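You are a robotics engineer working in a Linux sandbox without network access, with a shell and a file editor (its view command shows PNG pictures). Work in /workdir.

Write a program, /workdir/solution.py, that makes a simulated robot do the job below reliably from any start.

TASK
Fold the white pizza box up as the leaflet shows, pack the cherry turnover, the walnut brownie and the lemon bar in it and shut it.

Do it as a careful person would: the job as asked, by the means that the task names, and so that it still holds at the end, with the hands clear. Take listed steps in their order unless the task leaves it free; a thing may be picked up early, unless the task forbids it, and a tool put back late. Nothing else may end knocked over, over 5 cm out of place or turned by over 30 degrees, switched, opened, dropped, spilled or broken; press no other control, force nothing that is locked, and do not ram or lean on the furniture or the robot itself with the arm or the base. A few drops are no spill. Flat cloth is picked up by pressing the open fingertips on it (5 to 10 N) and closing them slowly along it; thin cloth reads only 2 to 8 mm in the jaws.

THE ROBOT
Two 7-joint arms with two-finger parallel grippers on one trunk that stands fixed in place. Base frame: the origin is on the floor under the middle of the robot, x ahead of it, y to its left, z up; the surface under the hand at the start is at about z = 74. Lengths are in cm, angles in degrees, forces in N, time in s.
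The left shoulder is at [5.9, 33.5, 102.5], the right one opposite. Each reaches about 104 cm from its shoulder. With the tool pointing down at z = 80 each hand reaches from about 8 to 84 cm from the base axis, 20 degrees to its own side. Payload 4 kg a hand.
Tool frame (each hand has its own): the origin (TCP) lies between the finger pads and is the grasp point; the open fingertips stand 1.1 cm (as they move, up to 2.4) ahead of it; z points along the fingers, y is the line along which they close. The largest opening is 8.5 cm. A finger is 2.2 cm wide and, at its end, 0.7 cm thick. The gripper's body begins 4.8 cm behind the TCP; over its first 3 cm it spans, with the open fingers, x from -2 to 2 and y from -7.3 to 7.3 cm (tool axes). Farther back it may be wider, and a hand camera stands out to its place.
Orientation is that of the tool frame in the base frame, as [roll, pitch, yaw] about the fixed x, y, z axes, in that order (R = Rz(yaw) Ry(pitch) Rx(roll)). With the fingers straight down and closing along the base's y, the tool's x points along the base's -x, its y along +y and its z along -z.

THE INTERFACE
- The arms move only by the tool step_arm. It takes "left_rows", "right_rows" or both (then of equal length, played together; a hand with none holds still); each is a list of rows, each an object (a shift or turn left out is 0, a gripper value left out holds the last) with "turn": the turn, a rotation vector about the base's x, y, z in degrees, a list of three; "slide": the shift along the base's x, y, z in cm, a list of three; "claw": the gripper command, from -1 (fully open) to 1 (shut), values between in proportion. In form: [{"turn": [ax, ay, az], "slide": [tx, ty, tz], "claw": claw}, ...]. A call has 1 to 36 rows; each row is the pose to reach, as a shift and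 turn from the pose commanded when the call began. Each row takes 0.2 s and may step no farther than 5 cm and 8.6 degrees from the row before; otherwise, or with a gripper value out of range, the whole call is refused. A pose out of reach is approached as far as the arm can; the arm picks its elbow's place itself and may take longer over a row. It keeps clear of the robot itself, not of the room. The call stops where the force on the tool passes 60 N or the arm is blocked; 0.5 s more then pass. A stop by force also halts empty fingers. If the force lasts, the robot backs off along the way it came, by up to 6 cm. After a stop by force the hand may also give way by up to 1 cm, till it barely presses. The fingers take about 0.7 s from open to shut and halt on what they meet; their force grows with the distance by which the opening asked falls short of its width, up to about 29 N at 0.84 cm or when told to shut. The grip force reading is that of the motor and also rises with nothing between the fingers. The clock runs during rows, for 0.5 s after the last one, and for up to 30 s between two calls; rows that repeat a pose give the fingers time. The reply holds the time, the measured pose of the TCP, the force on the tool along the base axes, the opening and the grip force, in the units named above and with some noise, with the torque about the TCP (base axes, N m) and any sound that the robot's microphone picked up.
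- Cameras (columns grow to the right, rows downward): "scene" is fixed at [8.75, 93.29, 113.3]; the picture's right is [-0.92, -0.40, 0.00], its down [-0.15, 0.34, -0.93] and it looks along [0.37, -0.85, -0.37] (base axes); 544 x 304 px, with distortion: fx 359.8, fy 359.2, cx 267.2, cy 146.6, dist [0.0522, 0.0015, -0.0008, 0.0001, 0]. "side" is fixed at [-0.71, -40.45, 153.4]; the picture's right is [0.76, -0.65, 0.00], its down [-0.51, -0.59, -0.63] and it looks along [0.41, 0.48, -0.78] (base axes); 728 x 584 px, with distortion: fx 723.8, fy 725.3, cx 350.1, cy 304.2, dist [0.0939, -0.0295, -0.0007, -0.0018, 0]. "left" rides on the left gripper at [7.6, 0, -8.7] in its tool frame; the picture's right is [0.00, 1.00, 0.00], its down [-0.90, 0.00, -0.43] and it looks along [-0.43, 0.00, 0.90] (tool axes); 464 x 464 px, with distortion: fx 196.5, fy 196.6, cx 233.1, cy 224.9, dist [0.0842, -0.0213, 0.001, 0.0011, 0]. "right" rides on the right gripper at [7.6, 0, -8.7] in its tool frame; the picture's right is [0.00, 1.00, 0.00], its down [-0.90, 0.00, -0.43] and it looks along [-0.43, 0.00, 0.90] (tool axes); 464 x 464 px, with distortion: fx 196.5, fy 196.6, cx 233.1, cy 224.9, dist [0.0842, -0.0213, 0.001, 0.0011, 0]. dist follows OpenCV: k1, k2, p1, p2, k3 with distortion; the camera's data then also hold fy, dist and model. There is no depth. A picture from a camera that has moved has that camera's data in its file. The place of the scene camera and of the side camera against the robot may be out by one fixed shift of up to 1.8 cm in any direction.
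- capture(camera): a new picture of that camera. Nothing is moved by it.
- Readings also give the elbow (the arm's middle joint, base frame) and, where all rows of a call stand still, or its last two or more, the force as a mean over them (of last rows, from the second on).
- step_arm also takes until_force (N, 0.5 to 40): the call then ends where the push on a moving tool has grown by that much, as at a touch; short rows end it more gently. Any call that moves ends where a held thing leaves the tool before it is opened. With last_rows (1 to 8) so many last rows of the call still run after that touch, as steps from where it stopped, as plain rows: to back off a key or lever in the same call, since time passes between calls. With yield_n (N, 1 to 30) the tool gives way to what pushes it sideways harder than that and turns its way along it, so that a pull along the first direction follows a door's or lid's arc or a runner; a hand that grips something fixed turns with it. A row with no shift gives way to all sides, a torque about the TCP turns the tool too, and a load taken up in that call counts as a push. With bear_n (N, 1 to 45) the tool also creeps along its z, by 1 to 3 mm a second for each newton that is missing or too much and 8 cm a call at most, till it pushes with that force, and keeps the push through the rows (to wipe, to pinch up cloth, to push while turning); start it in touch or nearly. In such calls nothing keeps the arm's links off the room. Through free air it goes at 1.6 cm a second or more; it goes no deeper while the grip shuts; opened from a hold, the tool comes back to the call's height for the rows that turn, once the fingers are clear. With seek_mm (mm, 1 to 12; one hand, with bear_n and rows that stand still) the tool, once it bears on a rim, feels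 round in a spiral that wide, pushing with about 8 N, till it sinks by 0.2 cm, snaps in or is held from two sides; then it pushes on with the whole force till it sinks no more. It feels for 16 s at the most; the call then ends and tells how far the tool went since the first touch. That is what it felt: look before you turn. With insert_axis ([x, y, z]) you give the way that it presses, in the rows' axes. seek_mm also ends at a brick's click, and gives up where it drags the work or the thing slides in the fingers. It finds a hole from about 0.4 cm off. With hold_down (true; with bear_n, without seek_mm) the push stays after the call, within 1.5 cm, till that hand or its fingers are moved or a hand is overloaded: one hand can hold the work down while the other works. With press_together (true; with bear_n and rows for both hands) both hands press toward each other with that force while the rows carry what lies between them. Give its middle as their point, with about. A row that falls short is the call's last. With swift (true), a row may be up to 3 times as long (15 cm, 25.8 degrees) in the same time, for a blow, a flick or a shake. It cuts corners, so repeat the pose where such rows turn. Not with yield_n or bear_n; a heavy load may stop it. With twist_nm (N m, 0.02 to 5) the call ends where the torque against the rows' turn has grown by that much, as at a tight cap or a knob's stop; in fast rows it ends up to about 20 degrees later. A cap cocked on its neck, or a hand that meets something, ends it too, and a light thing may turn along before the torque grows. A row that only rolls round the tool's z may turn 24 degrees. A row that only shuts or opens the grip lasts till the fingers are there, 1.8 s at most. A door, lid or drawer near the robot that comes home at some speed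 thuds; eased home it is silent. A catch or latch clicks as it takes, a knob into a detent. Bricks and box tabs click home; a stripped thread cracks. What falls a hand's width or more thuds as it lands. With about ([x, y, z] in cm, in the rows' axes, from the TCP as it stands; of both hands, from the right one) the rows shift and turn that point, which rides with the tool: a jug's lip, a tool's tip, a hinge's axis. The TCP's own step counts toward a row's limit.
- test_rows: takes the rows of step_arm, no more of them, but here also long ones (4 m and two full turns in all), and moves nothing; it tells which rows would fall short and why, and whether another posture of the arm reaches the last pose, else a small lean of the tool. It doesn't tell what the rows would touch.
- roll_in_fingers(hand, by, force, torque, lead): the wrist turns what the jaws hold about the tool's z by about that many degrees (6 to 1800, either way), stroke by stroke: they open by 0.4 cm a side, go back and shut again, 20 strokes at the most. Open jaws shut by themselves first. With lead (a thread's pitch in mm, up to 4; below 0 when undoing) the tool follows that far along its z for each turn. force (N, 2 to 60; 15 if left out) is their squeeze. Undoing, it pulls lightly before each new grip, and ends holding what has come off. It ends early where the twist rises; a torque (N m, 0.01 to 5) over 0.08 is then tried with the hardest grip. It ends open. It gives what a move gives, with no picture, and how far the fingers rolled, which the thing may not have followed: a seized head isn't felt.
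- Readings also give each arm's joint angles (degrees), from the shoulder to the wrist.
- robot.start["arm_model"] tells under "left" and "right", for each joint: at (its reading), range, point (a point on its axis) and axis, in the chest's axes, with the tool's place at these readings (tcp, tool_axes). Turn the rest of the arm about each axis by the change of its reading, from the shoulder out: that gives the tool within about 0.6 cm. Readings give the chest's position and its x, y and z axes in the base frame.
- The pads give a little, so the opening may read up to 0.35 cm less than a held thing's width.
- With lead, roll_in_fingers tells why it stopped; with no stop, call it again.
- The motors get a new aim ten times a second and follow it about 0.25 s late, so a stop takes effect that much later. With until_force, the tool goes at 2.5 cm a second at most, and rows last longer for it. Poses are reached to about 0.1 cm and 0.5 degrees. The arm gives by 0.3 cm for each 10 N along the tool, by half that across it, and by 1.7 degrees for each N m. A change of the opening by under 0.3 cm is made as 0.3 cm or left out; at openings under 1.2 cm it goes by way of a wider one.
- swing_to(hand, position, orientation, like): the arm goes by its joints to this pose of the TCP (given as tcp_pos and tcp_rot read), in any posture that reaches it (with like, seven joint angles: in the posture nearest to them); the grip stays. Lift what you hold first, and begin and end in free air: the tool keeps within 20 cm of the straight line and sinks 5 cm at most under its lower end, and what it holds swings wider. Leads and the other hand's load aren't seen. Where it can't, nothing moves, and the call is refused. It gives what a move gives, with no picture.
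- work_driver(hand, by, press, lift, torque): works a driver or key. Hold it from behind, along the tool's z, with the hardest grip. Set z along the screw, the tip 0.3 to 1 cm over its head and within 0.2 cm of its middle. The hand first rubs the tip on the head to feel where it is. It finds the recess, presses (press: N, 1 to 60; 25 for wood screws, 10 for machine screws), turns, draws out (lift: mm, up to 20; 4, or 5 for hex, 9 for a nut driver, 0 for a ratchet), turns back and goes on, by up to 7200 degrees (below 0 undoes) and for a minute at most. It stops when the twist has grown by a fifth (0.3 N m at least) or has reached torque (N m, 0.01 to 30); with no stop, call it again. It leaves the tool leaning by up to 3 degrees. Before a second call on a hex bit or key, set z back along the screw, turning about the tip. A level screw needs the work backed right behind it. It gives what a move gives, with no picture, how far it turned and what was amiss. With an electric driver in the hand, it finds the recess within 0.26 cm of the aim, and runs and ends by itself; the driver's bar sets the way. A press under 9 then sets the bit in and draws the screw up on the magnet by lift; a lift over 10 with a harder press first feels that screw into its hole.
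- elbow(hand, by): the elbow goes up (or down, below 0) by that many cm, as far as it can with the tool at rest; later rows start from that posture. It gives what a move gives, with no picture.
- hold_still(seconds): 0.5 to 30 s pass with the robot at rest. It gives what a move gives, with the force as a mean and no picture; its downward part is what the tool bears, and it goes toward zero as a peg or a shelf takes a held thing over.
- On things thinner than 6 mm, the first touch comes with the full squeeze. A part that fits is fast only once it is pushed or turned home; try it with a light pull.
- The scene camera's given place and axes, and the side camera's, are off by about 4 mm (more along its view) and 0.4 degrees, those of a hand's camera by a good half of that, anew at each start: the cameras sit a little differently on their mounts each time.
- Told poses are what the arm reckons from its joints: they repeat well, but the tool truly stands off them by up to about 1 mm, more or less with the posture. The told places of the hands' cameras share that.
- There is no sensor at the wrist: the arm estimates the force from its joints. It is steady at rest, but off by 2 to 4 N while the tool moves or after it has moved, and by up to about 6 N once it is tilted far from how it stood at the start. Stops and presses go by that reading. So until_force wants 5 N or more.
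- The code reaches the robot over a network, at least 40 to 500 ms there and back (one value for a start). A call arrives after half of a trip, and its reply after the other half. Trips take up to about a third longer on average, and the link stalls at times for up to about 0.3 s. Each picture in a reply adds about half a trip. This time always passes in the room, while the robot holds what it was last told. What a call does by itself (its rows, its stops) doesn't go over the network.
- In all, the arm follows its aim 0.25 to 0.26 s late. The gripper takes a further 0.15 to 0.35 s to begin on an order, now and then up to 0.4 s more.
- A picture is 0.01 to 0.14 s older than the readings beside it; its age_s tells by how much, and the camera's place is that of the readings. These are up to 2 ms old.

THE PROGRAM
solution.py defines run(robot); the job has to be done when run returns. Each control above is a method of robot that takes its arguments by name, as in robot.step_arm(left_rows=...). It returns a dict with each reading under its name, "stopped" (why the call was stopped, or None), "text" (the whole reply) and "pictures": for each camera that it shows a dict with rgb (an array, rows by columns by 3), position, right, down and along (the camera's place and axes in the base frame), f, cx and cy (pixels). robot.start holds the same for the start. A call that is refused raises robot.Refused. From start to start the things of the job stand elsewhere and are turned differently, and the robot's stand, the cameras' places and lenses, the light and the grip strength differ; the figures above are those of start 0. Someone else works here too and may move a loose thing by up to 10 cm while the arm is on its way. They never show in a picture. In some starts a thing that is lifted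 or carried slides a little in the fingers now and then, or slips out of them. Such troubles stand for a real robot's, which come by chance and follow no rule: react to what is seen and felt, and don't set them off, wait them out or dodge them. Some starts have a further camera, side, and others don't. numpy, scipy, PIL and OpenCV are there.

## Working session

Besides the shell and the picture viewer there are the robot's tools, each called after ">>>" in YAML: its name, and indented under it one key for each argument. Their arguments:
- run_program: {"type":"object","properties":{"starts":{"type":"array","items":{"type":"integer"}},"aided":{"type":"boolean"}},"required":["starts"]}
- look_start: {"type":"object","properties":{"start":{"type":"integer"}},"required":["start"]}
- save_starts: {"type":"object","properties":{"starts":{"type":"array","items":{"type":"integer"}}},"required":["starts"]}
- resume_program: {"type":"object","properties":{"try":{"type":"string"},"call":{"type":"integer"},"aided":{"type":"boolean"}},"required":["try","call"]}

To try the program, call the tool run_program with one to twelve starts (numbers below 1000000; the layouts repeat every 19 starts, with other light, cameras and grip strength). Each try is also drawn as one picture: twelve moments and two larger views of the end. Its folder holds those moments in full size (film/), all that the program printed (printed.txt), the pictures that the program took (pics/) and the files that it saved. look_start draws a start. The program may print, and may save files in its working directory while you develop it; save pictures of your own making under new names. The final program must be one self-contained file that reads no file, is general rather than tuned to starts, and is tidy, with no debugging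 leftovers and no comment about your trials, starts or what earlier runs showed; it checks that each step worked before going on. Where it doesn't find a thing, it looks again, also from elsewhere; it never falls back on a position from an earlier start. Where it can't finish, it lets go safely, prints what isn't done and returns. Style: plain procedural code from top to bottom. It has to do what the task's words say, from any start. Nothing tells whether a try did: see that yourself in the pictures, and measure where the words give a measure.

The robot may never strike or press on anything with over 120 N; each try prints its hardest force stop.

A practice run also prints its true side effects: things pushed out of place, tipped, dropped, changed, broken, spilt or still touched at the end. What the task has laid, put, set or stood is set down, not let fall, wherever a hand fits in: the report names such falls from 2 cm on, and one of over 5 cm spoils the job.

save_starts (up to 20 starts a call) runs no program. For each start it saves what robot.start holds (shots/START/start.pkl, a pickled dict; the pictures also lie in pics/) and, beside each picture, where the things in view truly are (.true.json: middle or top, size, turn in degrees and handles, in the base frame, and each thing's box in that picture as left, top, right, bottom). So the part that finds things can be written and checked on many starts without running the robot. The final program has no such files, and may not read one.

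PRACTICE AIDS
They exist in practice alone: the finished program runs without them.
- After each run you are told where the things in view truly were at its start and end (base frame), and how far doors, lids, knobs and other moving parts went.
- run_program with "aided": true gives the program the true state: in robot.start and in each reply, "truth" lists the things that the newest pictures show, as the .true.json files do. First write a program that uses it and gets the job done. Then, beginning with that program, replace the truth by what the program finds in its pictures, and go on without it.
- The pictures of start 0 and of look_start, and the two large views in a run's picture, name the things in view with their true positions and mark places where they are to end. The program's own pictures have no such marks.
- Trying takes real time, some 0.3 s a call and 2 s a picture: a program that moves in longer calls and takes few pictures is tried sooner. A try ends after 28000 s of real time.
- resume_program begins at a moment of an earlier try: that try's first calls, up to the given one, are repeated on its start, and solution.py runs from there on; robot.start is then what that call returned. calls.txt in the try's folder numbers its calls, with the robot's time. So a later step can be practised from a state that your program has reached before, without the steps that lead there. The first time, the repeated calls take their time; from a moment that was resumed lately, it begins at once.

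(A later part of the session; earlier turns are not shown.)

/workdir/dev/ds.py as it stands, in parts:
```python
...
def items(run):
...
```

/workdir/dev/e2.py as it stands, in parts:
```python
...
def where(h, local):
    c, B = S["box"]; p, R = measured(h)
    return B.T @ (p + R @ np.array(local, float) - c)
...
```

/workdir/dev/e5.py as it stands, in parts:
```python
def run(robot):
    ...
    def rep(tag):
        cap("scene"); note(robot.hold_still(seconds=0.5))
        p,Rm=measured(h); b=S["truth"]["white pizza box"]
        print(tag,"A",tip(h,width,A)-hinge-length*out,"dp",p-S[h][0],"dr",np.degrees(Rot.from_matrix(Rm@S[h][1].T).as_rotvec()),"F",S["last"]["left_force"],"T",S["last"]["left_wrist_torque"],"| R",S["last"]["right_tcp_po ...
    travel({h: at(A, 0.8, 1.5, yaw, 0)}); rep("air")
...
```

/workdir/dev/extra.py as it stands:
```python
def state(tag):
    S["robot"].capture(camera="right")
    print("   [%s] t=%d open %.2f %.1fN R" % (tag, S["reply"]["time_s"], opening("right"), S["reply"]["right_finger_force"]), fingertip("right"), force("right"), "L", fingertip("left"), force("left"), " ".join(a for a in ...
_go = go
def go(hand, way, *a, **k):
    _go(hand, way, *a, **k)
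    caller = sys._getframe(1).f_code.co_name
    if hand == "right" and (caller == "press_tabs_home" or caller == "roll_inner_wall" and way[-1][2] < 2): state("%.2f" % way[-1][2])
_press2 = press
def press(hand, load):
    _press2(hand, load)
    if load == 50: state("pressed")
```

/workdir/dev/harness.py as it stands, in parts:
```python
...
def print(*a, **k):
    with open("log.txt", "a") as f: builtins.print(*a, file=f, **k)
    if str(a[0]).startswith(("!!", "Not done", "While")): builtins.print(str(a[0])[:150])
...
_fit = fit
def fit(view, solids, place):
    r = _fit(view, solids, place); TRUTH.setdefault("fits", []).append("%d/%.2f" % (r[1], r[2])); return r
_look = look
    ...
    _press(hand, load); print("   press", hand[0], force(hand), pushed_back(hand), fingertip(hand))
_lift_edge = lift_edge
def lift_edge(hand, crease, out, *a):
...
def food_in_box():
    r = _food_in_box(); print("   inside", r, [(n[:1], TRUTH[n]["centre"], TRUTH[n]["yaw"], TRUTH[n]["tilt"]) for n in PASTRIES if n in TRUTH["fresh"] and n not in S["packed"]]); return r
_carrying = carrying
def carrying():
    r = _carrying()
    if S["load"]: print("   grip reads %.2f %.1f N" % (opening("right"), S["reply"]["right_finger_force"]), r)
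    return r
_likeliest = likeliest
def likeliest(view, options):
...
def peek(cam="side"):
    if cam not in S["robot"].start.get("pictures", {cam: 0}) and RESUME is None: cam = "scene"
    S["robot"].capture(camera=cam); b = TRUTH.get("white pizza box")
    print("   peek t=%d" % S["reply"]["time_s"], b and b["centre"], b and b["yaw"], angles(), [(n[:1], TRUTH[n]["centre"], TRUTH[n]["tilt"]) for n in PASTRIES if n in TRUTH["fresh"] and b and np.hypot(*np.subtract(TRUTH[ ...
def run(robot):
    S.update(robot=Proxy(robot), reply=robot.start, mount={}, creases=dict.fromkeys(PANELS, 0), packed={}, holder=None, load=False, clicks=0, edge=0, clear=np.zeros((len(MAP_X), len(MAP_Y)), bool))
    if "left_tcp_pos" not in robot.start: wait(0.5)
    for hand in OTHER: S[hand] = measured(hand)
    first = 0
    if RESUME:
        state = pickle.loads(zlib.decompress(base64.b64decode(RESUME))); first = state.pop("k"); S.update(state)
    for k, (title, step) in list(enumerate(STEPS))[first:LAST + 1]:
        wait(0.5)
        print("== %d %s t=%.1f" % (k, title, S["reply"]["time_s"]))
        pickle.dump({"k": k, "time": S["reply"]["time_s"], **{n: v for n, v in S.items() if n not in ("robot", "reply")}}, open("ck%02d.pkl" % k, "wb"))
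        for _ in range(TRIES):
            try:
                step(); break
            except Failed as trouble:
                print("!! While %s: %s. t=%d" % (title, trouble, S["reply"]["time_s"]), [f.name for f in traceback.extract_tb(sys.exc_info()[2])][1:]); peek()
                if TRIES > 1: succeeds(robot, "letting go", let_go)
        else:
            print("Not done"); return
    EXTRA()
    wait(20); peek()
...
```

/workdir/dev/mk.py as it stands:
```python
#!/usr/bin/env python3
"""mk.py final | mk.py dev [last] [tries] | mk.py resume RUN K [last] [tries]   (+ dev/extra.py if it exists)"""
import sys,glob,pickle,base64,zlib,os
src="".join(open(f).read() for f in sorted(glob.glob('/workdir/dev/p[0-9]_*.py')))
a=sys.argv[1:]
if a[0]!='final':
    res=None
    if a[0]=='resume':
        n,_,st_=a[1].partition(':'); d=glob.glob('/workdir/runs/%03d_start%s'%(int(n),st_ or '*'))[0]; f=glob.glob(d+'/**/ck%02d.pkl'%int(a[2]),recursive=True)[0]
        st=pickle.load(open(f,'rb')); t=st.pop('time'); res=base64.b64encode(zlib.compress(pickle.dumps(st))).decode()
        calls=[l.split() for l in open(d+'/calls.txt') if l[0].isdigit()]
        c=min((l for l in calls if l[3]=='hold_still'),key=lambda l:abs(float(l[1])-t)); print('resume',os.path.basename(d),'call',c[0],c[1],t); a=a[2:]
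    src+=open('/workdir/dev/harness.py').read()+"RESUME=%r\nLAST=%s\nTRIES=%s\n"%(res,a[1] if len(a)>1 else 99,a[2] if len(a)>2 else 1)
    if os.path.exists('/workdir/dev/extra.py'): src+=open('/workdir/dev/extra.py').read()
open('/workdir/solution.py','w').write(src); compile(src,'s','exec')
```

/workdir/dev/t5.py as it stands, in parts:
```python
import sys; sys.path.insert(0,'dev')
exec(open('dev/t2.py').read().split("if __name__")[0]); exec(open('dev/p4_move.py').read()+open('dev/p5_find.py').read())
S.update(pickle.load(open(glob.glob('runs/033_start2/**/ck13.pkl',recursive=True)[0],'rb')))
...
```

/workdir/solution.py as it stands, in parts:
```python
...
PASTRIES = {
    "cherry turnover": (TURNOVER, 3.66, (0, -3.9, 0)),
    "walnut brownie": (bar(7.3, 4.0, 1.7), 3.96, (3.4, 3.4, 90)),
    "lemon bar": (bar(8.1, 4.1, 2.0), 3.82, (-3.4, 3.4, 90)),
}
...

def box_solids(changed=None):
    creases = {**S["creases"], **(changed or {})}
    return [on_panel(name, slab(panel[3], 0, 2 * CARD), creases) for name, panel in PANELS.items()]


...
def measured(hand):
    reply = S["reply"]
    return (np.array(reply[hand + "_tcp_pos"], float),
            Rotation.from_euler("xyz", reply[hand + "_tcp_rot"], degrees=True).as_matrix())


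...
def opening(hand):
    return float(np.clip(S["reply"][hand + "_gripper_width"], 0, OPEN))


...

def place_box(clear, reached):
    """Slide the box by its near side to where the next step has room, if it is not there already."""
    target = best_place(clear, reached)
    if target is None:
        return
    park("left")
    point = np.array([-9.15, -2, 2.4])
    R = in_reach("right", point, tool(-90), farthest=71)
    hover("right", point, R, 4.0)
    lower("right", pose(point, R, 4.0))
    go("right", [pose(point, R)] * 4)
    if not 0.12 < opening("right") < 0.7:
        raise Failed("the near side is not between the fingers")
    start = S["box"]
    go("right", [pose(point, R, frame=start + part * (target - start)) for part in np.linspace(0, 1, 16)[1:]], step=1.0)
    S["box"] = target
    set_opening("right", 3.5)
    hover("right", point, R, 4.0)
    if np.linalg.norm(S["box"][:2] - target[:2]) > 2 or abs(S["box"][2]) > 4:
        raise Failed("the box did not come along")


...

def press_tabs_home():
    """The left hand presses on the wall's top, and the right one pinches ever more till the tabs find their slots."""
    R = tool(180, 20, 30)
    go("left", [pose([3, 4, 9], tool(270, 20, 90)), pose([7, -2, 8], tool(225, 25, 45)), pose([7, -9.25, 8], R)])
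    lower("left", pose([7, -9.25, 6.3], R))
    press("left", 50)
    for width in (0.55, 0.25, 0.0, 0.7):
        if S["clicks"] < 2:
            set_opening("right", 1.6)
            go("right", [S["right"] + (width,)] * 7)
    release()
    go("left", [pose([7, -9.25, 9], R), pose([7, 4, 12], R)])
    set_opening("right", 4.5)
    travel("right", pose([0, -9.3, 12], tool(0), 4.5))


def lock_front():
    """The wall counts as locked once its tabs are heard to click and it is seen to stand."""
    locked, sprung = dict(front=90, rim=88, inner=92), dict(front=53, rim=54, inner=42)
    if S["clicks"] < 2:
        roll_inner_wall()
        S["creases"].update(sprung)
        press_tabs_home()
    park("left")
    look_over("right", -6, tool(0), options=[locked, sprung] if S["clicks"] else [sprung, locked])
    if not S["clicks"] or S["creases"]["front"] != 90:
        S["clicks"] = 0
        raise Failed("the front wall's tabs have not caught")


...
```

```bash
cd /workdir; python3 - <<'EOF'
p='dev/harness.py'; s=open(p).read()
s=s.replace('''def fit(view, solids, place):
    r = _fit(view, solids, place);''','''def fit(*a):
    r = _fit(*a);''')
open(p,'w').write(s)
EOF
cat > dev/mock.py <<'EOF'
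"""Kinematic smoke test of solution.py: catches code errors only."""
import os,sys,tempfile,time,numpy as np,cv2
from scipy.spatial.transform import Rotation
G={'__name__':'sol'}; exec(compile(open('/workdir/solution.py').read(),'solution.py','exec'),G); os.chdir(tempfile.mkdtemp())
S=G['S']
def callers(): 
    f=sys._getframe(); out=[]
    while f: out.append(f.f_code.co_name); f=f.f_back
    return out
class Robot:
    class Refused(Exception): pass
    def __init__(s):
        s.t=0; s.p={'left':np.array([50,20,102.]),'right':np.array([49,-23,100.])}; s.R={h:np.diag([-1.,1,-1]) for h in s.p}; s.w={h:8.5 for h in s.p}
        s.food={'cherry turnover':[45,-20,30],'walnut brownie':[60,-22,100],'lemon bar':[36,-28,60]}; s.held=None; s.calls=0
        S.update(box=np.array([47,13,8.]),creases=dict.fromkeys(G['PANELS'],0),mount={}); s.box=S['box'].copy()
        s.start=s.reply(); s.start['pictures']={c:s.pic(c) for c in ('left','right','scene')}
    def reply(s,text=''):
        r={'time_s':s.t,'stopped':None,'text':text}; s.calls+=1; c=callers()
        for h in s.p:
            tip=s.p[h][2]+2.4*s.R[h][2,2]
            r.update({h+'_tcp_pos':s.p[h].tolist(),h+'_tcp_rot':Rotation.from_matrix(s.R[h]).as_euler('xyz',degrees=True).tolist(),h+'_force':[0,0,(15*max(0,(79.6 if 'press_tabs_home' in c else 74.3)-tip)) if 'press' in c else 0],
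                      h+'_gripper_width':max(s.w[h],0.28),h+'_finger_force':2.0*(s.held is not None),h+'_joint angles':[0]*7,h+'_wrist_torque':[0,0,0]})
        return r
    def pic(s,c):
        if c=='scene': pos=np.array([8.75,93.29,113.3]); A=np.array([[-.92,-.4,0],[-.15,.34,-.93],[.37,-.85,-.37]])
        else: pos=s.p[c]+s.R[c]@[7.6,0,-8.7]; A=np.array([[0,1,0],[-.902,0,-.432],[-.432,0,.902]])@s.R[c].T
        u,v=np.meshgrid(np.arange(464),np.arange(464)); d=np.stack([(u-232)/196.5,(v-232)/196.5,u*0+1],-1)@A
        x=pos[0]+d[...,0]*(74-pos[2])/np.minimum(d[...,2],-1e-3); im=np.where(((x>26)&(x<95))[...,None],[110,170,165],[120,118,115]).astype(np.uint8)
        def paint(P,col):
            q=(P-pos)@A.T
            if (q[:,2]<0.5).all(): return
            pts=[a for a in q if a[2]>=0.5]+[a+(b-a)*(0.5-a[2])/(b[2]-a[2]) for a in q for b in q if a[2]>0.5>b[2]]
            q=np.array(pts); cv2.fillConvexPoly(im,cv2.convexHull(np.int32(16*(232+196.5*q[:,:2]/q[:,2:]))),col,cv2.LINE_AA,4)
        if 'place_box' in callers(): s.box=S['box'].copy()
        for so in G['box_solids'](): paint(G['placed'](so,s.box),(225,225,225))
        for n,pl in s.food.items():
            if n!=s.held: paint(G['placed'](G['PASTRIES'][n][0],pl),{'c':(220,150,60),'w':(90,55,45),'l':(235,225,150)}[n[0]])
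        return dict(rgb=im,position=pos.tolist(),right=A[0].tolist(),down=A[1].tolist(),along=A[2].tolist(),f=196.5,cx=232,cy=232)
    def capture(s,camera): r=s.reply(); r['pictures']={camera:s.pic(camera)}; return r
    def hold_still(s,seconds): assert .5<=seconds<=30; s.t+=seconds+.5; return s.reply()
    def swing_to(s,hand,position,orientation,like): s.p[hand]=np.array(position,float); s.R[hand]=Rotation.from_euler('xyz',orientation,degrees=True).as_matrix(); return s.reply()
    def step_arm(s,left_rows=None,right_rows=None,**o):
        import json; json.dumps([left_rows,right_rows,o])
        for h,rows in (('left',left_rows),('right',right_rows)):
            if rows is None: continue
            assert 1<=len(rows)<=36; p0,R0=s.p[h],s.R[h]
            for r in rows:
                p=p0+r['slide']; R=Rotation.from_rotvec(r['turn'],degrees=True).as_matrix()@R0
                assert np.linalg.norm(p-s.p[h])<=5 and np.degrees(Rotation.from_matrix(R@s.R[h].T).magnitude())<=8.6,(callers(),p-s.p[h])
                if s.held and h=='right': s.food[s.held]=[p[0],p[1],s.food[s.held][2]+Rotation.from_matrix(R@s.R[h].T).as_rotvec(degrees=True)[2]]
                s.p[h],s.R[h]=p,R; s.t+=.2
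                if 'claw' in r: s.w[h]=4.26*(1-r['claw'])
                if h=='right':
                    near=[n for n,f in s.food.items() if np.linalg.norm(p-[f[0],f[1],76])<2]
                    s.held=(s.held or (near[0] if near else None)) if s.w[h]<4.1 else None
        s.t+=.7; c=callers()
        return s.reply('heard: click, click' if 'press_tabs_home' in c and 'press' in c else '')
_l=G['likeliest']
def likeliest(view,options):
    b=dict(S['creases']); _l(view,options); S['creases']=b; b.update(options[0])
G['likeliest']=likeliest
if 'lift_edge' in G:
    _e=G['lift_edge']; G['lift_edge']=lambda *a:(True,)+_e(*a)[1:]
_k=G['lock_front']
t=time.time(); r=Robot(); G['run'](r); print('mock ended: t=%.0f calls=%d real=%.0f'%(r.t,r.calls,time.time()-t)); os.system('tail -3 log.txt 2>/dev/null | cut -c1-150')
EOF
python3 dev/mk.py dev 99 3; OMP_NUM_THREADS=1 timeout 550 python3 dev/mock.py 2>&1 | tail -20
```

```text
   look r t=948 [46.07  7.96 -0.02] err ? moved 0.0 150/1.00 
   look r t=1005 [46.05  7.95  0.03] err ? moved 0.0 179/1.00 
   peek t=1025 None None  []
mock ended: t=1026 calls=406 real=12
```

>>> run_program:
  starts: [0,13,16,7,1,10,17,18]
  aided: true

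```text
start 0: the program ran to its end; ended at 783 s after 332 calls; force stops 0; side effects: none; picture: runs/037_start0/film.png
truly, at the start (base frame, cm): white pizza box middle [41.2, 11.9, 74.1], turned 20.0 degrees; cherry turnover middle [27.7, -21.0, 75.0], turned 103.0 degrees; white pizza box inside top [41.2, 12.1, 74.3], turned 20.0 degrees; walnut brownie middle [63.4, -14.2, 74.9], turned 1.0 degrees; lemon bar middle [38.1, -19.2, 75.0], turned -53.0 degrees; white pizza box right side middle [52.1, 15.9, 74.1], turned to 0.0 degrees (shut 90.0, open 0.0); white pizza box right back ear middle [48.0, 27.2, 74.1], turned to 0.0 degrees (shut 90.0, open 0.0); box leaflet middle [73.0, 14.5, 87.3], turned -98.0 degrees; white pizza box back wall middle [37.1, 23.3, 74.1], turned to -0.0 degrees (shut 90.0, open 0.0); white pizza box inner wall middle [47.2, -4.5, 74.1], turned to 0.0 degrees (shut 90.0, open 0.0); white pizza box right front ear middle [56.3, 4.4, 74.1], turned to -0.0 degrees (shut 90.0, open 0.0); white pizza box wall top middle [46.3, -2.0, 74.1], turned to -0.0 degrees (shut 90.0, open 0.0); white pizza box right lid wing middle [43.0, 38.1, 74.1], turned to 0.0 degrees (shut 90.0, open 0.0); white pizza box front wall middle [45.4, 0.6, 74.1], turned to -0.0 degrees (shut 90.0, open 0.0); white pizza box lid middle [33.1, 34.1, 74.1], turned to 0.0 degrees (shut 90.0, open 0.0); white pizza box left front ear middle [34.6, -3.5, 74.1], turned to -0.0 degrees (shut 90.0, open 0.0)
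truly, at the end (base frame, cm): white pizza box middle [44.8, 9.5, 74.1], turned 0.0 degrees; cherry turnover middle [27.7, -21.0, 75.0], turned 103.0 degrees; white pizza box inside top [44.8, 9.7, 74.3], turned 0.0 degrees; walnut brownie middle [63.4, -14.2, 74.9], turned 1.0 degrees; lemon bar middle [38.1, -19.2, 75.0], turned -53.0 degrees; white pizza box lid flap middle [44.9, 44.3, 74.2], turned to 0.0 degrees (shut 90.0, open 0.0); white pizza box wall top middle [44.8, 0.2, 79.1], turned to 70.0 degrees (shut 90.0, open 0.0); white pizza box lid middle [44.8, 33.2, 74.1], turned to 0.0 degrees (shut 90.0, open 0.0); white pizza box front wall middle [44.8, -0.1, 76.6], turned to 89.6 degrees (shut 90.0, open 0.0); white pizza box left front ear middle [38.5, 0.2, 76.6], turned to 89.6 degrees (shut 90.0, open 0.0); white pizza box left lid wing middle [34.3, 33.5, 74.2], turned to 0.0 degrees (shut 90.0, open 0.0); white pizza box inner wall middle [44.8, 0.6, 76.8], turned to 106.9 degrees (shut 90.0, open 0.0); white pizza box right front ear middle [51.0, 0.2, 76.6], turned to 89.6 degrees (shut 90.0, open 0.0); white pizza box right lid wing middle [55.4, 33.5, 74.2], turned to 0.0 degrees (shut 90.0, open 0.0); white pizza box left side middle [35.6, 9.5, 76.6], turned to 88.6 degrees (shut 90.0, open 0.0); white pizza box back wall middle [44.8, 21.6, 74.1], turned to -0.0 degrees (shut 90.0, open 0.0)
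truly, parts that move: white pizza box right side turns from 90 (shut) to 0 (open) degrees: 0 at the start, 0 to 156.1 on the way, 89.8 at the end; white pizza box right back ear turns from 90 (shut) to 0 (open) degrees: 0 at the start, -63.7 to 159.6 on the way, 94.7 at the end; white pizza box back wall turns from 90 (shut) to 0 (open) degrees: -0 at the start, -0.2 to 0.4 on the way, -0 at the end; white pizza box inner wall turns from 90 (shut) to 0 (open) degrees: 0 at the start, 0 to 106.9 on the way, 106.9 at the end; white pizza box right front ear turns from 90 (shut) to 0 (open) degrees: -0 at the start, -63.7 to 142.4 on the way, 89.6 at the end; white pizza box wall top turns from 90 (shut) to 0 (open) degrees: -0 at the start, -0 to 98.3 on the way, 70 at the end; white pizza box right lid wing turns from 90 (shut) to 0 (open) degrees: 0 at the start, 0 to 0 on the way, 0 at the end; white pizza box front wall turns from 90 (shut) to 0 (open) degrees: -0 at the start, -0 to 90.8 on the way, 89.6 at the end
!! While locking the front wall: the front wall's tabs have not caught. t=570
!! While locking the front wall: the front wall's tabs have not caught. t=670
!! While locking the front wall: the front wall's tabs have not caught. t=769
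Not done

start 13: the program ran to its end; ended at 704 s after 317 calls; force stops 0; side effects: none; picture: runs/037_start13/film.png
truly, at the start (base frame, cm): white pizza box middle [59.7, 16.3, 74.1], turned -4.0 degrees; cherry turnover middle [47.0, -12.2, 75.0], turned 15.0 degrees; white pizza box inside top [59.7, 16.4, 74.3], turned -4.0 degrees; walnut brownie middle [39.8, -2.2, 74.9], turned -112.0 degrees; lemon bar middle [66.3, -22.1, 75.0], turned 66.0 degrees; white pizza box left back ear middle [49.0, 29.0, 74.1], turned to 0.0 degrees (shut 90.0, open 0.0); white pizza box back wall middle [60.5, 28.3, 74.1], turned to -0.0 degrees (shut 90.0, open 0.0); white pizza box left lid wing middle [50.7, 40.9, 74.1], turned to 0.0 degrees (shut 90.0, open 0.0); white pizza box lid middle [61.3, 39.8, 74.1], turned to 0.0 degrees (shut 90.0, open 0.0); white pizza box left side middle [48.2, 17.0, 74.1], turned to 0.0 degrees (shut 90.0, open 0.0); white pizza box right back ear middle [72.0, 27.5, 74.1], turned to 0.0 degrees (shut 90.0, open 0.0); white pizza box inner wall middle [58.6, -1.2, 74.1], turned to 0.0 degrees (shut 90.0, open 0.0); white pizza box right lid wing middle [71.8, 39.5, 74.1], turned to 0.0 degrees (shut 90.0, open 0.0); white pizza box wall top middle [58.8, 1.5, 74.1], turned to -0.0 degrees (shut 90.0, open 0.0); white pizza box right side middle [71.3, 15.5, 74.1], turned to 0.0 degrees (shut 90.0, open 0.0); white pizza box lid flap middle [62.0, 50.9, 74.1], turned to 0.0 degrees (shut 90.0, open 0.0)
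truly, at the end (base frame, cm): white pizza box middle [46.4, 24.6, 74.1], turned 0.0 degrees; cherry turnover middle [47.0, -12.2, 75.0], turned 15.0 degrees; white pizza box inside top [46.4, 24.7, 74.3], turned 0.0 degrees; walnut brownie middle [39.8, -2.2, 74.9], turned -112.0 degrees; lemon bar middle [66.3, -22.1, 75.0], turned 66.0 degrees; white pizza box lid flap middle [46.5, 59.3, 74.2], turned to 0.1 degrees (shut 90.0, open 0.0); white pizza box left lid wing middle [35.9, 48.6, 74.2], turned to 0.0 degrees (shut 90.0, open 0.0); white pizza box lid middle [46.5, 48.2, 74.2], turned to -0.1 degrees (shut 90.0, open 0.0); white pizza box right lid wing middle [57.1, 48.5, 74.2], turned to 0.0 degrees (shut 90.0, open 0.0); white pizza box wall top middle [46.4, 12.1, 78.3], turned to 56.4 degrees (shut 90.0, open 0.0); white pizza box back wall middle [46.4, 36.6, 74.2], turned to 0.1 degrees (shut 90.0, open 0.0); white pizza box left back ear middle [40.0, 33.7, 76.6], turned to 93.8 degrees (shut 90.0, open 0.0); white pizza box inner wall middle [46.4, 14.2, 79.8], turned to 40.8 degrees (shut 90.0, open 0.0); white pizza box front wall middle [46.4, 13.4, 76.1], turned to 51.9 degrees (shut 90.0, open 0.0); white pizza box right back ear middle [53.0, 33.7, 76.6], turned to 92.8 degrees (shut 90.0, open 0.0); white pizza box left front ear middle [40.1, 15.1, 76.6], turned to 87.0 degrees (shut 90.0, open 0.0)
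truly, parts that move: white pizza box left back ear turns from 90 (shut) to 0 (open) degrees: 0 at the start, -47.3 to 158.8 on the way, 93.8 at the end; white pizza box back wall turns from 90 (shut) to 0 (open) degrees: -0 at the start, -0.2 to 0.4 on the way, 0.1 at the end; white pizza box left lid wing turns from 90 (shut) to 0 (open) degrees: 0 at the start, 0 to 0 on the way, 0 at the end; white pizza box lid turns from 90 (shut) to 0 (open) degrees: 0 at the start, -0.4 to 0.1 on the way, -0.1 at the end; white pizza box left side turns from 90 (shut) to 0 (open) degrees: 0 at the start, 0 to 151.3 on the way, 89.6 at the end; white pizza box right back ear turns from 90 (shut) to 0 (open) degrees: 0 at the start, -27.9 to 157.4 on the way, 92.8 at the end; white pizza box inner wall turns from 90 (shut) to 0 (open) degrees: 0 at the start, 0 to 71.1 on the way, 40.8 at the end; white pizza box right lid wing turns from 90 (shut) to 0 (open) degrees: 0 at the start, 0 to 0 on the way, 0 at the end
!! While locking the front wall: the front wall's tabs have not caught. t=511
!! While locking the front wall: the front wall's tabs have not caught. t=602
!! While locking the front wall: the front wall's tabs have not caught. t=692
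Not done

start 16: the program ran to its end; ended at 723 s after 326 calls; force stops 0; side effects: none; picture: runs/037_start16/film.png
truly, at the start (base frame, cm): white pizza box middle [44.9, 13.5, 74.1], turned 0.0 degrees; cherry turnover middle [43.9, -27.5, 75.0], turned 160.0 degrees; white pizza box inside top [44.9, 13.7, 74.3], turned 0.0 degrees; walnut brownie middle [62.3, -9.3, 74.9], turned 40.0 degrees; lemon bar middle [64.5, -24.0, 75.0], turned -130.0 degrees; white pizza box left side middle [33.4, 13.5, 74.1], turned to 0.0 degrees (shut 90.0, open 0.0); white pizza box back wall middle [44.9, 25.6, 74.1], turned to -0.0 degrees (shut 90.0, open 0.0); white pizza box front wall middle [45.0, 1.5, 74.1], turned to -0.0 degrees (shut 90.0, open 0.0); white pizza box right side middle [56.5, 13.6, 74.1], turned to 0.0 degrees (shut 90.0, open 0.0); white pizza box left back ear middle [33.3, 25.5, 74.1], turned to 0.0 degrees (shut 90.0, open 0.0); white pizza box wall top middle [45.0, -1.3, 74.1], turned to -0.0 degrees (shut 90.0, open 0.0); white pizza box left front ear middle [33.5, 1.2, 74.1], turned to -0.0 degrees (shut 90.0, open 0.0); white pizza box right back ear middle [56.4, 25.6, 74.1], turned to 0.0 degrees (shut 90.0, open 0.0); white pizza box right front ear middle [56.6, 1.4, 74.1], turned to -0.0 degrees (shut 90.0, open 0.0); white pizza box inner wall middle [45.1, -4.0, 74.1], turned to 0.0 degrees (shut 90.0, open 0.0); white pizza box lid middle [44.8, 37.2, 74.1], turned to 0.0 degrees (shut 90.0, open 0.0)
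truly, at the end (base frame, cm): white pizza box middle [45.8, 7.8, 74.1], turned 1.0 degrees; cherry turnover middle [43.9, -27.5, 75.0], turned 160.0 degrees; white pizza box inside top [45.8, 7.9, 74.3], turned 1.0 degrees; walnut brownie middle [62.3, -9.3, 74.9], turned 40.0 degrees; lemon bar middle [64.5, -24.0, 75.0], turned -130.0 degrees; white pizza box lid flap middle [45.5, 42.5, 74.2], turned to 0.0 degrees (shut 90.0, open 0.0); white pizza box wall top middle [45.9, -4.7, 78.3], turned to 55.4 degrees (shut 90.0, open 0.0); white pizza box inner wall middle [45.9, -2.6, 79.7], turned to 44.3 degrees (shut 90.0, open 0.0); white pizza box front wall middle [45.9, -3.4, 76.1], turned to 52.0 degrees (shut 90.0, open 0.0); white pizza box left front ear middle [39.6, -1.7, 76.5], turned to 87.4 degrees (shut 90.0, open 0.0); white pizza box lid middle [45.6, 31.4, 74.1], turned to 0.0 degrees (shut 90.0, open 0.0); white pizza box left lid wing middle [35.0, 31.6, 74.2], turned to 0.0 degrees (shut 90.0, open 0.0); white pizza box right front ear middle [52.2, -1.7, 76.7], turned to 85.6 degrees (shut 90.0, open 0.0); white pizza box right lid wing middle [56.1, 31.8, 74.2], turned to 0.0 degrees (shut 90.0, open 0.0); white pizza box left side middle [36.6, 7.7, 76.6], turned to 90.1 degrees (shut 90.0, open 0.0); white pizza box back wall middle [45.7, 19.8, 74.1], turned to -0.0 degrees (shut 90.0, open 0.0)
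truly, parts that move: white pizza box left side turns from 90 (shut) to 0 (open) degrees: 0 at the start, 0 to 153.5 on the way, 90.1 at the end; white pizza box back wall turns from 90 (shut) to 0 (open) degrees: -0 at the start, -0 to 0.4 on the way, -0 at the end; white pizza box front wall turns from 90 (shut) to 0 (open) degrees: -0 at the start, -0 to 90.9 on the way, 52 at the end; white pizza box right side turns from 90 (shut) to 0 (open) degrees: 0 at the start, 0 to 146.5 on the way, 87.7 at the end; white pizza box left back ear turns from 90 (shut) to 0 (open) degrees: 0 at the start, -55.1 to 159.2 on the way, 94.5 at the end; white pizza box wall top turns from 90 (shut) to 0 (open) degrees: -0 at the start, -0 to 98.2 on the way, 55.4 at the end; white pizza box left front ear turns from 90 (shut) to 0 (open) degrees: -0 at the start, -55.2 to 141.7 on the way, 87.4 at the end; white pizza box right back ear turns from 90 (shut) to 0 (open) degrees: 0 at the start, -27.9 to 158.2 on the way, 93 at the end
!! While locking the front wall: the front wall's tabs have not caught. t=529
!! While locking the front wall: the front wall's tabs have not caught. t=620
!! While locking the front wall: the front wall's tabs have not caught. t=711
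Not done

start 7: the program ran to its end; ended at 1203 s after 444 calls; force stops 0; side effects: none; picture: runs/037_start7/film.png
truly, at the start (base frame, cm): white pizza box middle [58.0, 19.6, 74.1], turned 17.0 degrees; cherry turnover middle [51.0, -17.2, 75.0], turned 29.0 degrees; white pizza box inside top [57.9, 19.8, 74.3], turned 17.0 degrees; walnut brownie middle [68.2, -24.4, 74.9], turned 85.0 degrees; lemon bar middle [58.8, -7.1, 75.0], turned 150.0 degrees; white pizza box left side middle [46.9, 16.2, 74.1], turned to 0.0 degrees (shut 90.0, open 0.0); white pizza box left front ear middle [50.5, 4.5, 74.1], turned to -0.0 degrees (shut 90.0, open 0.0); white pizza box inner wall middle [63.1, 2.9, 74.1], turned to 0.0 degrees (shut 90.0, open 0.0); white pizza box left back ear middle [43.4, 27.7, 74.1], turned to 0.0 degrees (shut 90.0, open 0.0); white pizza box back wall middle [54.4, 31.2, 74.1], turned to -0.0 degrees (shut 90.0, open 0.0); white pizza box wall top middle [62.3, 5.5, 74.1], turned to -0.0 degrees (shut 90.0, open 0.0); white pizza box front wall middle [61.5, 8.1, 74.1], turned to -0.0 degrees (shut 90.0, open 0.0); white pizza box right side middle [69.0, 23.0, 74.1], turned to 0.0 degrees (shut 90.0, open 0.0); white pizza box right back ear middle [65.5, 34.5, 74.1], turned to 0.0 degrees (shut 90.0, open 0.0); white pizza box left lid wing middle [40.8, 39.4, 74.1], turned to 0.0 degrees (shut 90.0, open 0.0); white pizza box lid middle [51.0, 42.2, 74.1], turned to 0.0 degrees (shut 90.0, open 0.0)
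truly, at the end (base frame, cm): white pizza box middle [48.1, 7.7, 74.1], turned -2.0 degrees; cherry turnover middle [48.0, 3.8, 75.3], turned -3.0 degrees; white pizza box inside top [48.2, 7.9, 74.3], turned -2.0 degrees; walnut brownie middle [51.7, 11.0, 75.2], turned 87.0 degrees; lemon bar middle [45.0, 11.5, 75.3], turned 88.0 degrees; white pizza box wall top middle [47.8, -1.6, 79.0], turned to 75.9 degrees (shut 90.0, open 0.0); white pizza box lid middle [48.2, 8.3, 78.6], turned to 92.7 degrees (shut 90.0, open 0.0); white pizza box inner wall middle [47.9, -1.2, 76.8], turned to 103.0 degrees (shut 90.0, open 0.0); white pizza box front wall middle [47.8, -2.0, 76.6], turned to 89.6 degrees (shut 90.0, open 0.0); white pizza box lid flap middle [47.9, -0.9, 76.3], turned to 87.4 degrees (shut 90.0, open 0.0); white pizza box right lid wing middle [56.9, 7.7, 76.7], turned to 87.8 degrees (shut 90.0, open 0.0); white pizza box left lid wing middle [39.4, 8.3, 76.7], turned to 87.8 degrees (shut 90.0, open 0.0); white pizza box right side middle [57.3, 7.4, 76.6], turned to 89.6 degrees (shut 90.0, open 0.0); white pizza box left side middle [39.0, 8.0, 76.6], turned to 89.9 degrees (shut 90.0, open 0.0); white pizza box back wall middle [48.5, 17.4, 76.6], turned to 89.4 degrees (shut 90.0, open 0.0); white pizza box right back ear middle [54.9, 16.7, 76.6], turned to 92.7 degrees (shut 90.0, open 0.0)
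truly, parts that move: white pizza box left side turns from 90 (shut) to 0 (open) degrees: 0 at the start, 0 to 147.6 on the way, 89.9 at the end; white pizza box left front ear turns from 90 (shut) to 0 (open) degrees: -0 at the start, -32.3 to 139.6 on the way, 89.6 at the end; white pizza box inner wall turns from 90 (shut) to 0 (open) degrees: 0 at the start, 0 to 120.1 on the way, 103 at the end; white pizza box left back ear turns from 90 (shut) to 0 (open) degrees: 0 at the start, -32.3 to 158.2 on the way, 93.2 at the end; white pizza box back wall turns from 90 (shut) to 0 (open) degrees: -0 at the start, -0.3 to 90.6 on the way, 89.4 at the end; white pizza box wall top turns from 90 (shut) to 0 (open) degrees: -0 at the start, -0 to 79.9 on the way, 75.9 at the end; white pizza box front wall turns from 90 (shut) to 0 (open) degrees: -0 at the start, -0 to 91.6 on the way, 89.6 at the end; white pizza box right side turns from 90 (shut) to 0 (open) degrees: 0 at the start, 0 to 146.7 on the way, 89.6 at the end

start 1: the program ran to its end; ended at 1281 s after 526 calls; force stops 0; side effects: none; picture: runs/037_start1/film.png
truly, at the start (base frame, cm): white pizza box middle [34.6, 7.1, 74.1], turned 7.0 degrees; cherry turnover middle [38.0, -21.1, 75.0], turned 106.0 degrees; white pizza box inside top [34.6, 7.3, 74.3], turned 7.0 degrees; walnut brownie middle [61.3, -6.0, 74.9], turned 180.0 degrees; lemon bar middle [48.1, -19.4, 75.0], turned -24.0 degrees; box leaflet middle [67.7, 21.9, 87.3], turned -87.0 degrees; white pizza box right back ear middle [44.7, 20.4, 74.1], turned to 0.0 degrees (shut 90.0, open 0.0); white pizza box right side middle [46.1, 8.5, 74.1], turned to 0.0 degrees (shut 90.0, open 0.0); white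 pizza box right lid wing middle [42.3, 32.2, 74.1], turned to 0.0 degrees (shut 90.0, open 0.0); white pizza box back wall middle [33.2, 19.1, 74.1], turned to -0.0 degrees (shut 90.0, open 0.0); white pizza box lid middle [31.8, 30.6, 74.1], turned to 0.0 degrees (shut 90.0, open 0.0); white pizza box right front ear middle [47.5, -3.7, 74.1], turned to -0.0 degrees (shut 90.0, open 0.0); white pizza box inner wall middle [36.7, -10.3, 74.1], turned to 0.0 degrees (shut 90.0, open 0.0); white pizza box wall top middle [36.4, -7.6, 74.1], turned to -0.0 degrees (shut 90.0, open 0.0); white pizza box front wall middle [36.0, -4.9, 74.1], turned to -0.0 degrees (shut 90.0, open 0.0); white pizza box left back ear middle [21.7, 17.7, 74.1], turned to 0.0 degrees (shut 90.0, open 0.0)
truly, at the end (base frame, cm): white pizza box middle [42.0, 7.6, 74.1], turned 0.0 degrees; cherry turnover middle [42.2, 3.5, 75.3], turned 180.0 degrees; white pizza box inside top [42.0, 7.7, 74.3], turned 0.0 degrees; walnut brownie middle [45.5, 10.8, 75.2], turned 90.0 degrees; lemon bar middle [38.7, 11.1, 75.3], turned -90.0 degrees; white pizza box wall top middle [41.9, -1.8, 78.9], turned to 90.7 degrees (shut 90.0, open 0.0); white pizza box lid middle [42.0, 8.1, 78.6], turned to 92.4 degrees (shut 90.0, open 0.0); white pizza box inner wall middle [41.9, -1.4, 76.6], turned to 88.5 degrees (shut 90.0, open 0.0); white pizza box front wall middle [41.9, -2.1, 76.6], turned to 89.4 degrees (shut 90.0, open 0.0); white pizza box lid flap middle [41.9, -1.0, 76.3], turned to 87.8 degrees (shut 90.0, open 0.0); white pizza box left lid wing middle [33.2, 7.9, 76.7], turned to 87.8 degrees (shut 90.0, open 0.0); white pizza box right lid wing middle [50.8, 7.8, 76.7], turned to 87.8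 degrees (shut 90.0, open 0.0); white pizza box right side middle [51.2, 7.5, 76.6], turned to 89.9 degrees (shut 90.0, open 0.0); white pizza box left side middle [32.8, 7.6, 76.6], turned to 89.8 degrees (shut 90.0, open 0.0); white pizza box back wall middle [42.1, 17.2, 76.6], turned to 89.7 degrees (shut 90.0, open 0.0); white pizza box left back ear middle [35.6, 16.8, 76.6], turned to 93.8 degrees (shut 90.0, open 0.0)
truly, parts that move: white pizza box right back ear turns from 90 (shut) to 0 (open) degrees: 0 at the start, -49.9 to 158 on the way, 93 at the end; white pizza box right side turns from 90 (shut) to 0 (open) degrees: 0 at the start, 0 to 152 on the way, 89.9 at the end; white pizza box right lid wing turns from 90 (shut) to 0 (open) degrees: 0 at the start, 0 to 146.8 on the way, 87.8 at the end; white pizza box back wall turns from 90 (shut) to 0 (open) degrees: -0 at the start, -0.4 to 90.6 on the way, 89.7 at the end; white pizza box lid turns from 90 (shut) to 0 (open) degrees: 0 at the start, -1 to 92.4 on the way, 92.4 at the end; white pizza box right front ear turns from 90 (shut) to 0 (open) degrees: -0 at the start, -49.9 to 139 on the way, 89.6 at the end; white pizza box inner wall turns from 90 (shut) to 0 (open) degrees: 0 at the start, 0 to 110.1 on the way, 88.5 at the end; white pizza box wall top turns from 90 (shut) to 0 (open) degrees: -0 at the start, -0 to 95.4 on the way, 90.7 at the end
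!! While locking the front wall: the front wall's tabs have not caught. t=520

start 10: the program ran to its end; ended at 1385 s after 548 calls; force stops 0; side effects: none; picture: runs/037_start10/film.png
truly, at the start (base frame, cm): white pizza box middle [48.9, 23.5, 74.1], turned 20.0 degrees; cherry turnover middle [55.4, -8.5, 75.0], turned 44.0 degrees; white pizza box inside top [48.8, 23.7, 74.3], turned 20.0 degrees; walnut brownie middle [39.4, -4.0, 74.9], turned 51.0 degrees; lemon bar middle [67.2, -7.5, 75.0], turned 76.0 degrees; white pizza box inner wall middle [54.7, 7.1, 74.1], turned to 0.0 degrees (shut 90.0, open 0.0); white pizza box right back ear middle [55.7, 38.7, 74.1], turned to 0.0 degrees (shut 90.0, open 0.0); white pizza box back wall middle [44.8, 34.9, 74.1], turned to -0.0 degrees (shut 90.0, open 0.0); white pizza box wall top middle [53.8, 9.6, 74.1], turned to -0.0 degrees (shut 90.0, open 0.0); white pizza box right side middle [59.7, 27.4, 74.1], turned to 0.0 degrees (shut 90.0, open 0.0); white pizza box left front ear middle [42.1, 8.1, 74.1], turned to -0.0 degrees (shut 90.0, open 0.0); white pizza box front wall middle [52.9, 12.2, 74.1], turned to -0.0 degrees (shut 90.0, open 0.0); white pizza box right lid wing middle [50.8, 49.7, 74.1], turned to 0.0 degrees (shut 90.0, open 0.0); white pizza box lid middle [40.9, 45.8, 74.1], turned to 0.0 degrees (shut 90.0, open 0.0); white pizza box left back ear middle [33.9, 31.0, 74.1], turned to 0.0 degrees (shut 90.0, open 0.0); white pizza box left side middle [38.0, 19.7, 74.1], turned to 0.0 degrees (shut 90.0, open 0.0)
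truly, at the end (base frame, cm): white pizza box middle [45.8, 10.2, 74.1], turned 1.0 degrees; cherry turnover middle [45.8, 6.1, 75.3], turned 2.0 degrees; white pizza box inside top [45.8, 10.4, 74.3], turned 1.0 degrees; walnut brownie middle [49.0, 13.6, 75.2], turned 92.0 degrees; lemon bar middle [42.2, 13.5, 75.3], turned 92.0 degrees; white pizza box wall top middle [46.0, 0.8, 79.0], turned to 86.7 degrees (shut 90.0, open 0.0); white pizza box lid middle [45.8, 10.7, 78.6], turned to 92.3 degrees (shut 90.0, open 0.0); white pizza box inner wall middle [46.0, 1.2, 76.6], turned to 92.4 degrees (shut 90.0, open 0.0); white pizza box front wall middle [46.0, 0.5, 76.6], turned to 89.4 degrees (shut 90.0, open 0.0); white pizza box lid flap middle [46.0, 1.6, 76.3], turned to 87.8 degrees (shut 90.0, open 0.0); white pizza box left lid wing middle [37.1, 10.3, 76.7], turned to 89.8 degrees (shut 90.0, open 0.0); white pizza box right lid wing middle [54.6, 10.7, 76.7], turned to 87.8 degrees (shut 90.0, open 0.0); white pizza box left side middle [36.6, 10.0, 76.6], turned to 89.7 degrees (shut 90.0, open 0.0); white pizza box right side middle [55.0, 10.4, 76.6], turned to 89.5 degrees (shut 90.0, open 0.0); white pizza box back wall middle [45.6, 19.9, 76.6], turned to 89.7 degrees (shut 90.0, open 0.0); white pizza box left back ear middle [39.1, 19.2, 76.6], turned to 93.5 degrees (shut 90.0, open 0.0)
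truly, parts that move: white pizza box inner wall turns from 90 (shut) to 0 (open) degrees: 0 at the start, 0 to 111.4 on the way, 92.4 at the end; white pizza box right back ear turns from 90 (shut) to 0 (open) degrees: 0 at the start, -54.4 to 158.3 on the way, 93 at the end; white pizza box back wall turns from 90 (shut) to 0 (open) degrees: -0 at the start, -0.6 to 90.6 on the way, 89.7 at the end; white pizza box wall top turns from 90 (shut) to 0 (open) degrees: -0 at the start, -0 to 91 on the way, 86.7 at the end; white pizza box right side turns from 90 (shut) to 0 (open) degrees: 0 at the start, 0 to 153.3 on the way, 89.5 at the end; white pizza box left front ear turns from 90 (shut) to 0 (open) degrees: -0 at the start, -27.9 to 139.5 on the way, 89.6 at the end; white pizza box front wall turns from 90 (shut) to 0 (open) degrees: -0 at the start, -0 to 90.9 on the way, 89.4 at the end; white pizza box right lid wing turns from 90 (shut) to 0 (open) degrees: 0 at the start, 0 to 146.1 on the way, 87.8 at the end
!! While folding the far wing: the far wing does not stand. t=633
!! While packing the cherry turnover: the pastry has slipped out of the fingers. t=1022

start 17: the program ran to its end; ended at 1194 s after 462 calls; force stops 0; side effects: none; picture: runs/037_start17/film.png
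truly, at the start (base frame, cm): white pizza box middle [44.7, 24.3, 74.1], turned 16.0 degrees; cherry turnover middle [40.6, -6.7, 75.0], turned 170.0 degrees; white pizza box inside top [44.6, 24.5, 74.3], turned 16.0 degrees; walnut brownie middle [53.3, -17.8, 74.9], turned -118.0 degrees; lemon bar middle [65.7, -7.3, 75.0], turned 7.0 degrees; white pizza box right side middle [55.8, 27.4, 74.1], turned to 0.0 degrees (shut 90.0, open 0.0); white pizza box back wall middle [41.5, 36.0, 74.1], turned to -0.0 degrees (shut 90.0, open 0.0); white pizza box right back ear middle [52.6, 39.0, 74.1], turned to 0.0 degrees (shut 90.0, open 0.0); white pizza box front wall middle [47.9, 12.7, 74.1], turned to -0.0 degrees (shut 90.0, open 0.0); white pizza box left side middle [33.5, 21.2, 74.1], turned to 0.0 degrees (shut 90.0, open 0.0); white pizza box right front ear middle [59.1, 15.6, 74.1], turned to -0.0 degrees (shut 90.0, open 0.0); white pizza box wall top middle [48.7, 10.1, 74.1], turned to -0.0 degrees (shut 90.0, open 0.0); white pizza box left back ear middle [30.3, 32.8, 74.1], turned to 0.0 degrees (shut 90.0, open 0.0); white pizza box inner wall middle [49.4, 7.5, 74.1], turned to 0.0 degrees (shut 90.0, open 0.0); white pizza box left front ear middle [36.8, 9.4, 74.1], turned to -0.0 degrees (shut 90.0, open 0.0); white pizza box lid middle [38.4, 47.1, 74.1], turned to 0.0 degrees (shut 90.0, open 0.0)
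truly, at the end (base frame, cm): white pizza box middle [45.9, 11.8, 74.1], turned 0.0 degrees; cherry turnover middle [45.9, 7.7, 75.3], turned -180.0 degrees; white pizza box inside top [45.9, 12.0, 74.3], turned 0.0 degrees; walnut brownie middle [49.3, 15.2, 75.2], turned -90.0 degrees; lemon bar middle [42.5, 15.2, 75.3], turned -90.0 degrees; white pizza box wall top middle [45.9, 2.4, 79.0], turned to 83.1 degrees (shut 90.0, open 0.0); white pizza box lid middle [45.9, 12.3, 78.6], turned to 92.7 degrees (shut 90.0, open 0.0); white pizza box inner wall middle [45.9, 2.8, 76.7], turned to 96.0 degrees (shut 90.0, open 0.0); white pizza box front wall middle [45.9, 2.1, 76.6], turned to 89.4 degrees (shut 90.0, open 0.0); white pizza box lid flap middle [45.9, 3.2, 76.3], turned to 87.4 degrees (shut 90.0, open 0.0); white pizza box left lid wing middle [37.1, 12.1, 76.7], turned to 87.9 degrees (shut 90.0, open 0.0); white pizza box right lid wing middle [54.7, 12.1, 76.7], turned to 87.8 degrees (shut 90.0, open 0.0); white pizza box left side middle [36.7, 11.8, 76.6], turned to 90.0 degrees (shut 90.0, open 0.0); white pizza box right side middle [55.1, 11.8, 76.6], turned to 89.6 degrees (shut 90.0, open 0.0); white pizza box back wall middle [45.9, 21.5, 76.6], turned to 89.3 degrees (shut 90.0, open 0.0); white pizza box right back ear middle [52.3, 20.9, 76.6], turned to 93.9 degrees (shut 90.0, open 0.0)
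truly, parts that move: white pizza box right side turns from 90 (shut) to 0 (open) degrees: 0 at the start, 0 to 151.4 on the way, 89.6 at the end; white pizza box back wall turns from 90 (shut) to 0 (open) degrees: -0 at the start, -0.7 to 90.6 on the way, 89.3 at the end; white pizza box right back ear turns from 90 (shut) to 0 (open) degrees: 0 at the start, -47.4 to 159.3 on the way, 93.9 at the end; white pizza box front wall turns from 90 (shut) to 0 (open) degrees: -0 at the start, -0 to 91.2 on the way, 89.4 at the end; white pizza box left side turns from 90 (shut) to 0 (open) degrees: 0 at the start, 0 to 147.9 on the way, 90 at the end; white pizza box right front ear turns from 90 (shut) to 0 (open) degrees: -0 at the start, -47.4 to 140.2 on the way, 89.6 at the end; white pizza box wall top turns from 90 (shut) to 0 (open) degrees: -0 at the start, -0 to 87.6 on the way, 83.1 at the end; white pizza box left back ear turns from 90 (shut) to 0 (open) degrees: 0 at the start, -33.5 to 157.9 on the way, 93.5 at the end

start 18: the program ran to its end; ended at 236 s after 110 calls; force stops 0; side effects: none; picture: runs/037_start18/film.png
truly, at the start (base frame, cm): white pizza box middle [52.6, 15.0, 74.1], turned -24.0 degrees; cherry turnover middle [44.0, -24.8, 75.0], turned 26.0 degrees; white pizza box inside top [52.7, 15.1, 74.3], turned -24.0 degrees; walnut brownie middle [41.4, -12.0, 74.9], turned -164.0 degrees; lemon bar middle [53.2, -16.8, 75.0], turned 4.0 degrees; white pizza box left side middle [42.1, 19.7, 74.1], turned to 0.0 degrees (shut 90.0, open 0.0); white pizza box back wall middle [57.5, 26.0, 74.1], turned to -0.0 degrees (shut 90.0, open 0.0); white pizza box left back ear middle [47.0, 30.7, 74.1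], turned to 0.0 degrees (shut 90.0, open 0.0); white pizza box right side middle [63.2, 10.3, 74.1], turned to 0.0 degrees (shut 90.0, open 0.0); white pizza box front wall middle [47.7, 3.9, 74.1], turned to -0.0 degrees (shut 90.0, open 0.0); white pizza box right back ear middle [68.1, 21.3, 74.1], turned to 0.0 degrees (shut 90.0, open 0.0); white pizza box left front ear middle [37.1, 8.5, 74.1], turned to -0.0 degrees (shut 90.0, open 0.0); white pizza box lid middle [62.2, 36.6, 74.1], turned to 0.0 degrees (shut 90.0, open 0.0); white pizza box wall top middle [46.6, 1.4, 74.1], turned to -0.0 degrees (shut 90.0, open 0.0); white pizza box left lid wing middle [52.7, 41.2, 74.1], turned to 0.0 degrees (shut 90.0, open 0.0); white pizza box inner wall middle [45.5, -1.0, 74.1], turned to 0.0 degrees (shut 90.0, open 0.0)
truly, at the end (base frame, cm): white pizza box middle [52.6, 15.0, 74.1], turned -24.0 degrees; cherry turnover middle [44.0, -24.8, 75.0], turned 26.0 degrees; white pizza box inside top [52.7, 15.1, 74.3], turned -24.0 degrees; walnut brownie middle [41.4, -12.0, 74.9], turned -164.0 degrees; lemon bar middle [53.2, -16.8, 75.0], turned 4.0 degrees; white pizza box inner wall middle [45.5, -1.0, 74.2], turned to -0.0 degrees (shut 90.0, open 0.0); white pizza box wall top middle [46.6, 1.5, 74.2], turned to -0.0 degrees (shut 90.0, open 0.0); white pizza box left lid wing middle [52.7, 41.2, 74.2], turned to -0.0 degrees (shut 90.0, open 0.0); white pizza box front wall middle [47.7, 4.0, 74.2], turned to 0.0 degrees (shut 90.0, open 0.0); white pizza box right front ear middle [58.2, -0.9, 74.2], turned to 0.0 degrees (shut 90.0, open 0.0); white pizza box left front ear middle [38.4, 8.2, 76.5], turned to -22.0 degrees (shut 90.0, open 0.0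); white pizza box left back ear middle [48.2, 29.9, 76.5], turned to -22.0 degrees (shut 90.0, open 0.0); white pizza box lid flap middle [66.8, 46.7, 74.1], turned to -0.0 degrees (shut 90.0, open 0.0); white pizza box lid middle [62.3, 36.6, 74.2], turned to -0.0 degrees (shut 90.0, open 0.0); white pizza box left side middle [44.3, 18.7, 76.6], turned to 89.6 degrees (shut 90.0, open 0.0)
truly, parts that move: white pizza box left side turns from 90 (shut) to 0 (open) degrees: 0 at the start, 0 to 150.1 on the way, 89.6 at the end; white pizza box back wall turns from 90 (shut) to 0 (open) degrees: -0 at the start, -0 to 0.1 on the way, 0 at the end; white pizza box left back ear turns from 90 (shut) to 0 (open) degrees: 0 at the start, -42.8 to 0.1 on the way, -22 at the end; white pizza box right side turns from 90 (shut) to 0 (open) degrees: 0 at the start, 0 to 0.1 on the way, 0.1 at the end; white pizza box front wall turns from 90 (shut) to 0 (open) degrees: -0 at the start, -0 to -0 on the way, 0 at the end; white pizza box right back ear turns from 90 (shut) to 0 (open) degrees: 0 at the start, 0 to 0.1 on the way, 0.1 at the end; white pizza box left front ear turns from 90 (shut) to 0 (open) degrees: -0 at the start, -42.8 to -0 on the way, -22 at the end; white pizza box lid turns from 90 (shut) to 0 (open) degrees: 0 at the start, -0.1 to 0 on the way, -0 at the end
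!! While folding the near side: the right hand could not go on (out of reach). t=133
!! While folding the near side: the box is not to be seen. t=176
!! While folding the near side: the box is not to be seen. t=218
Not done
```

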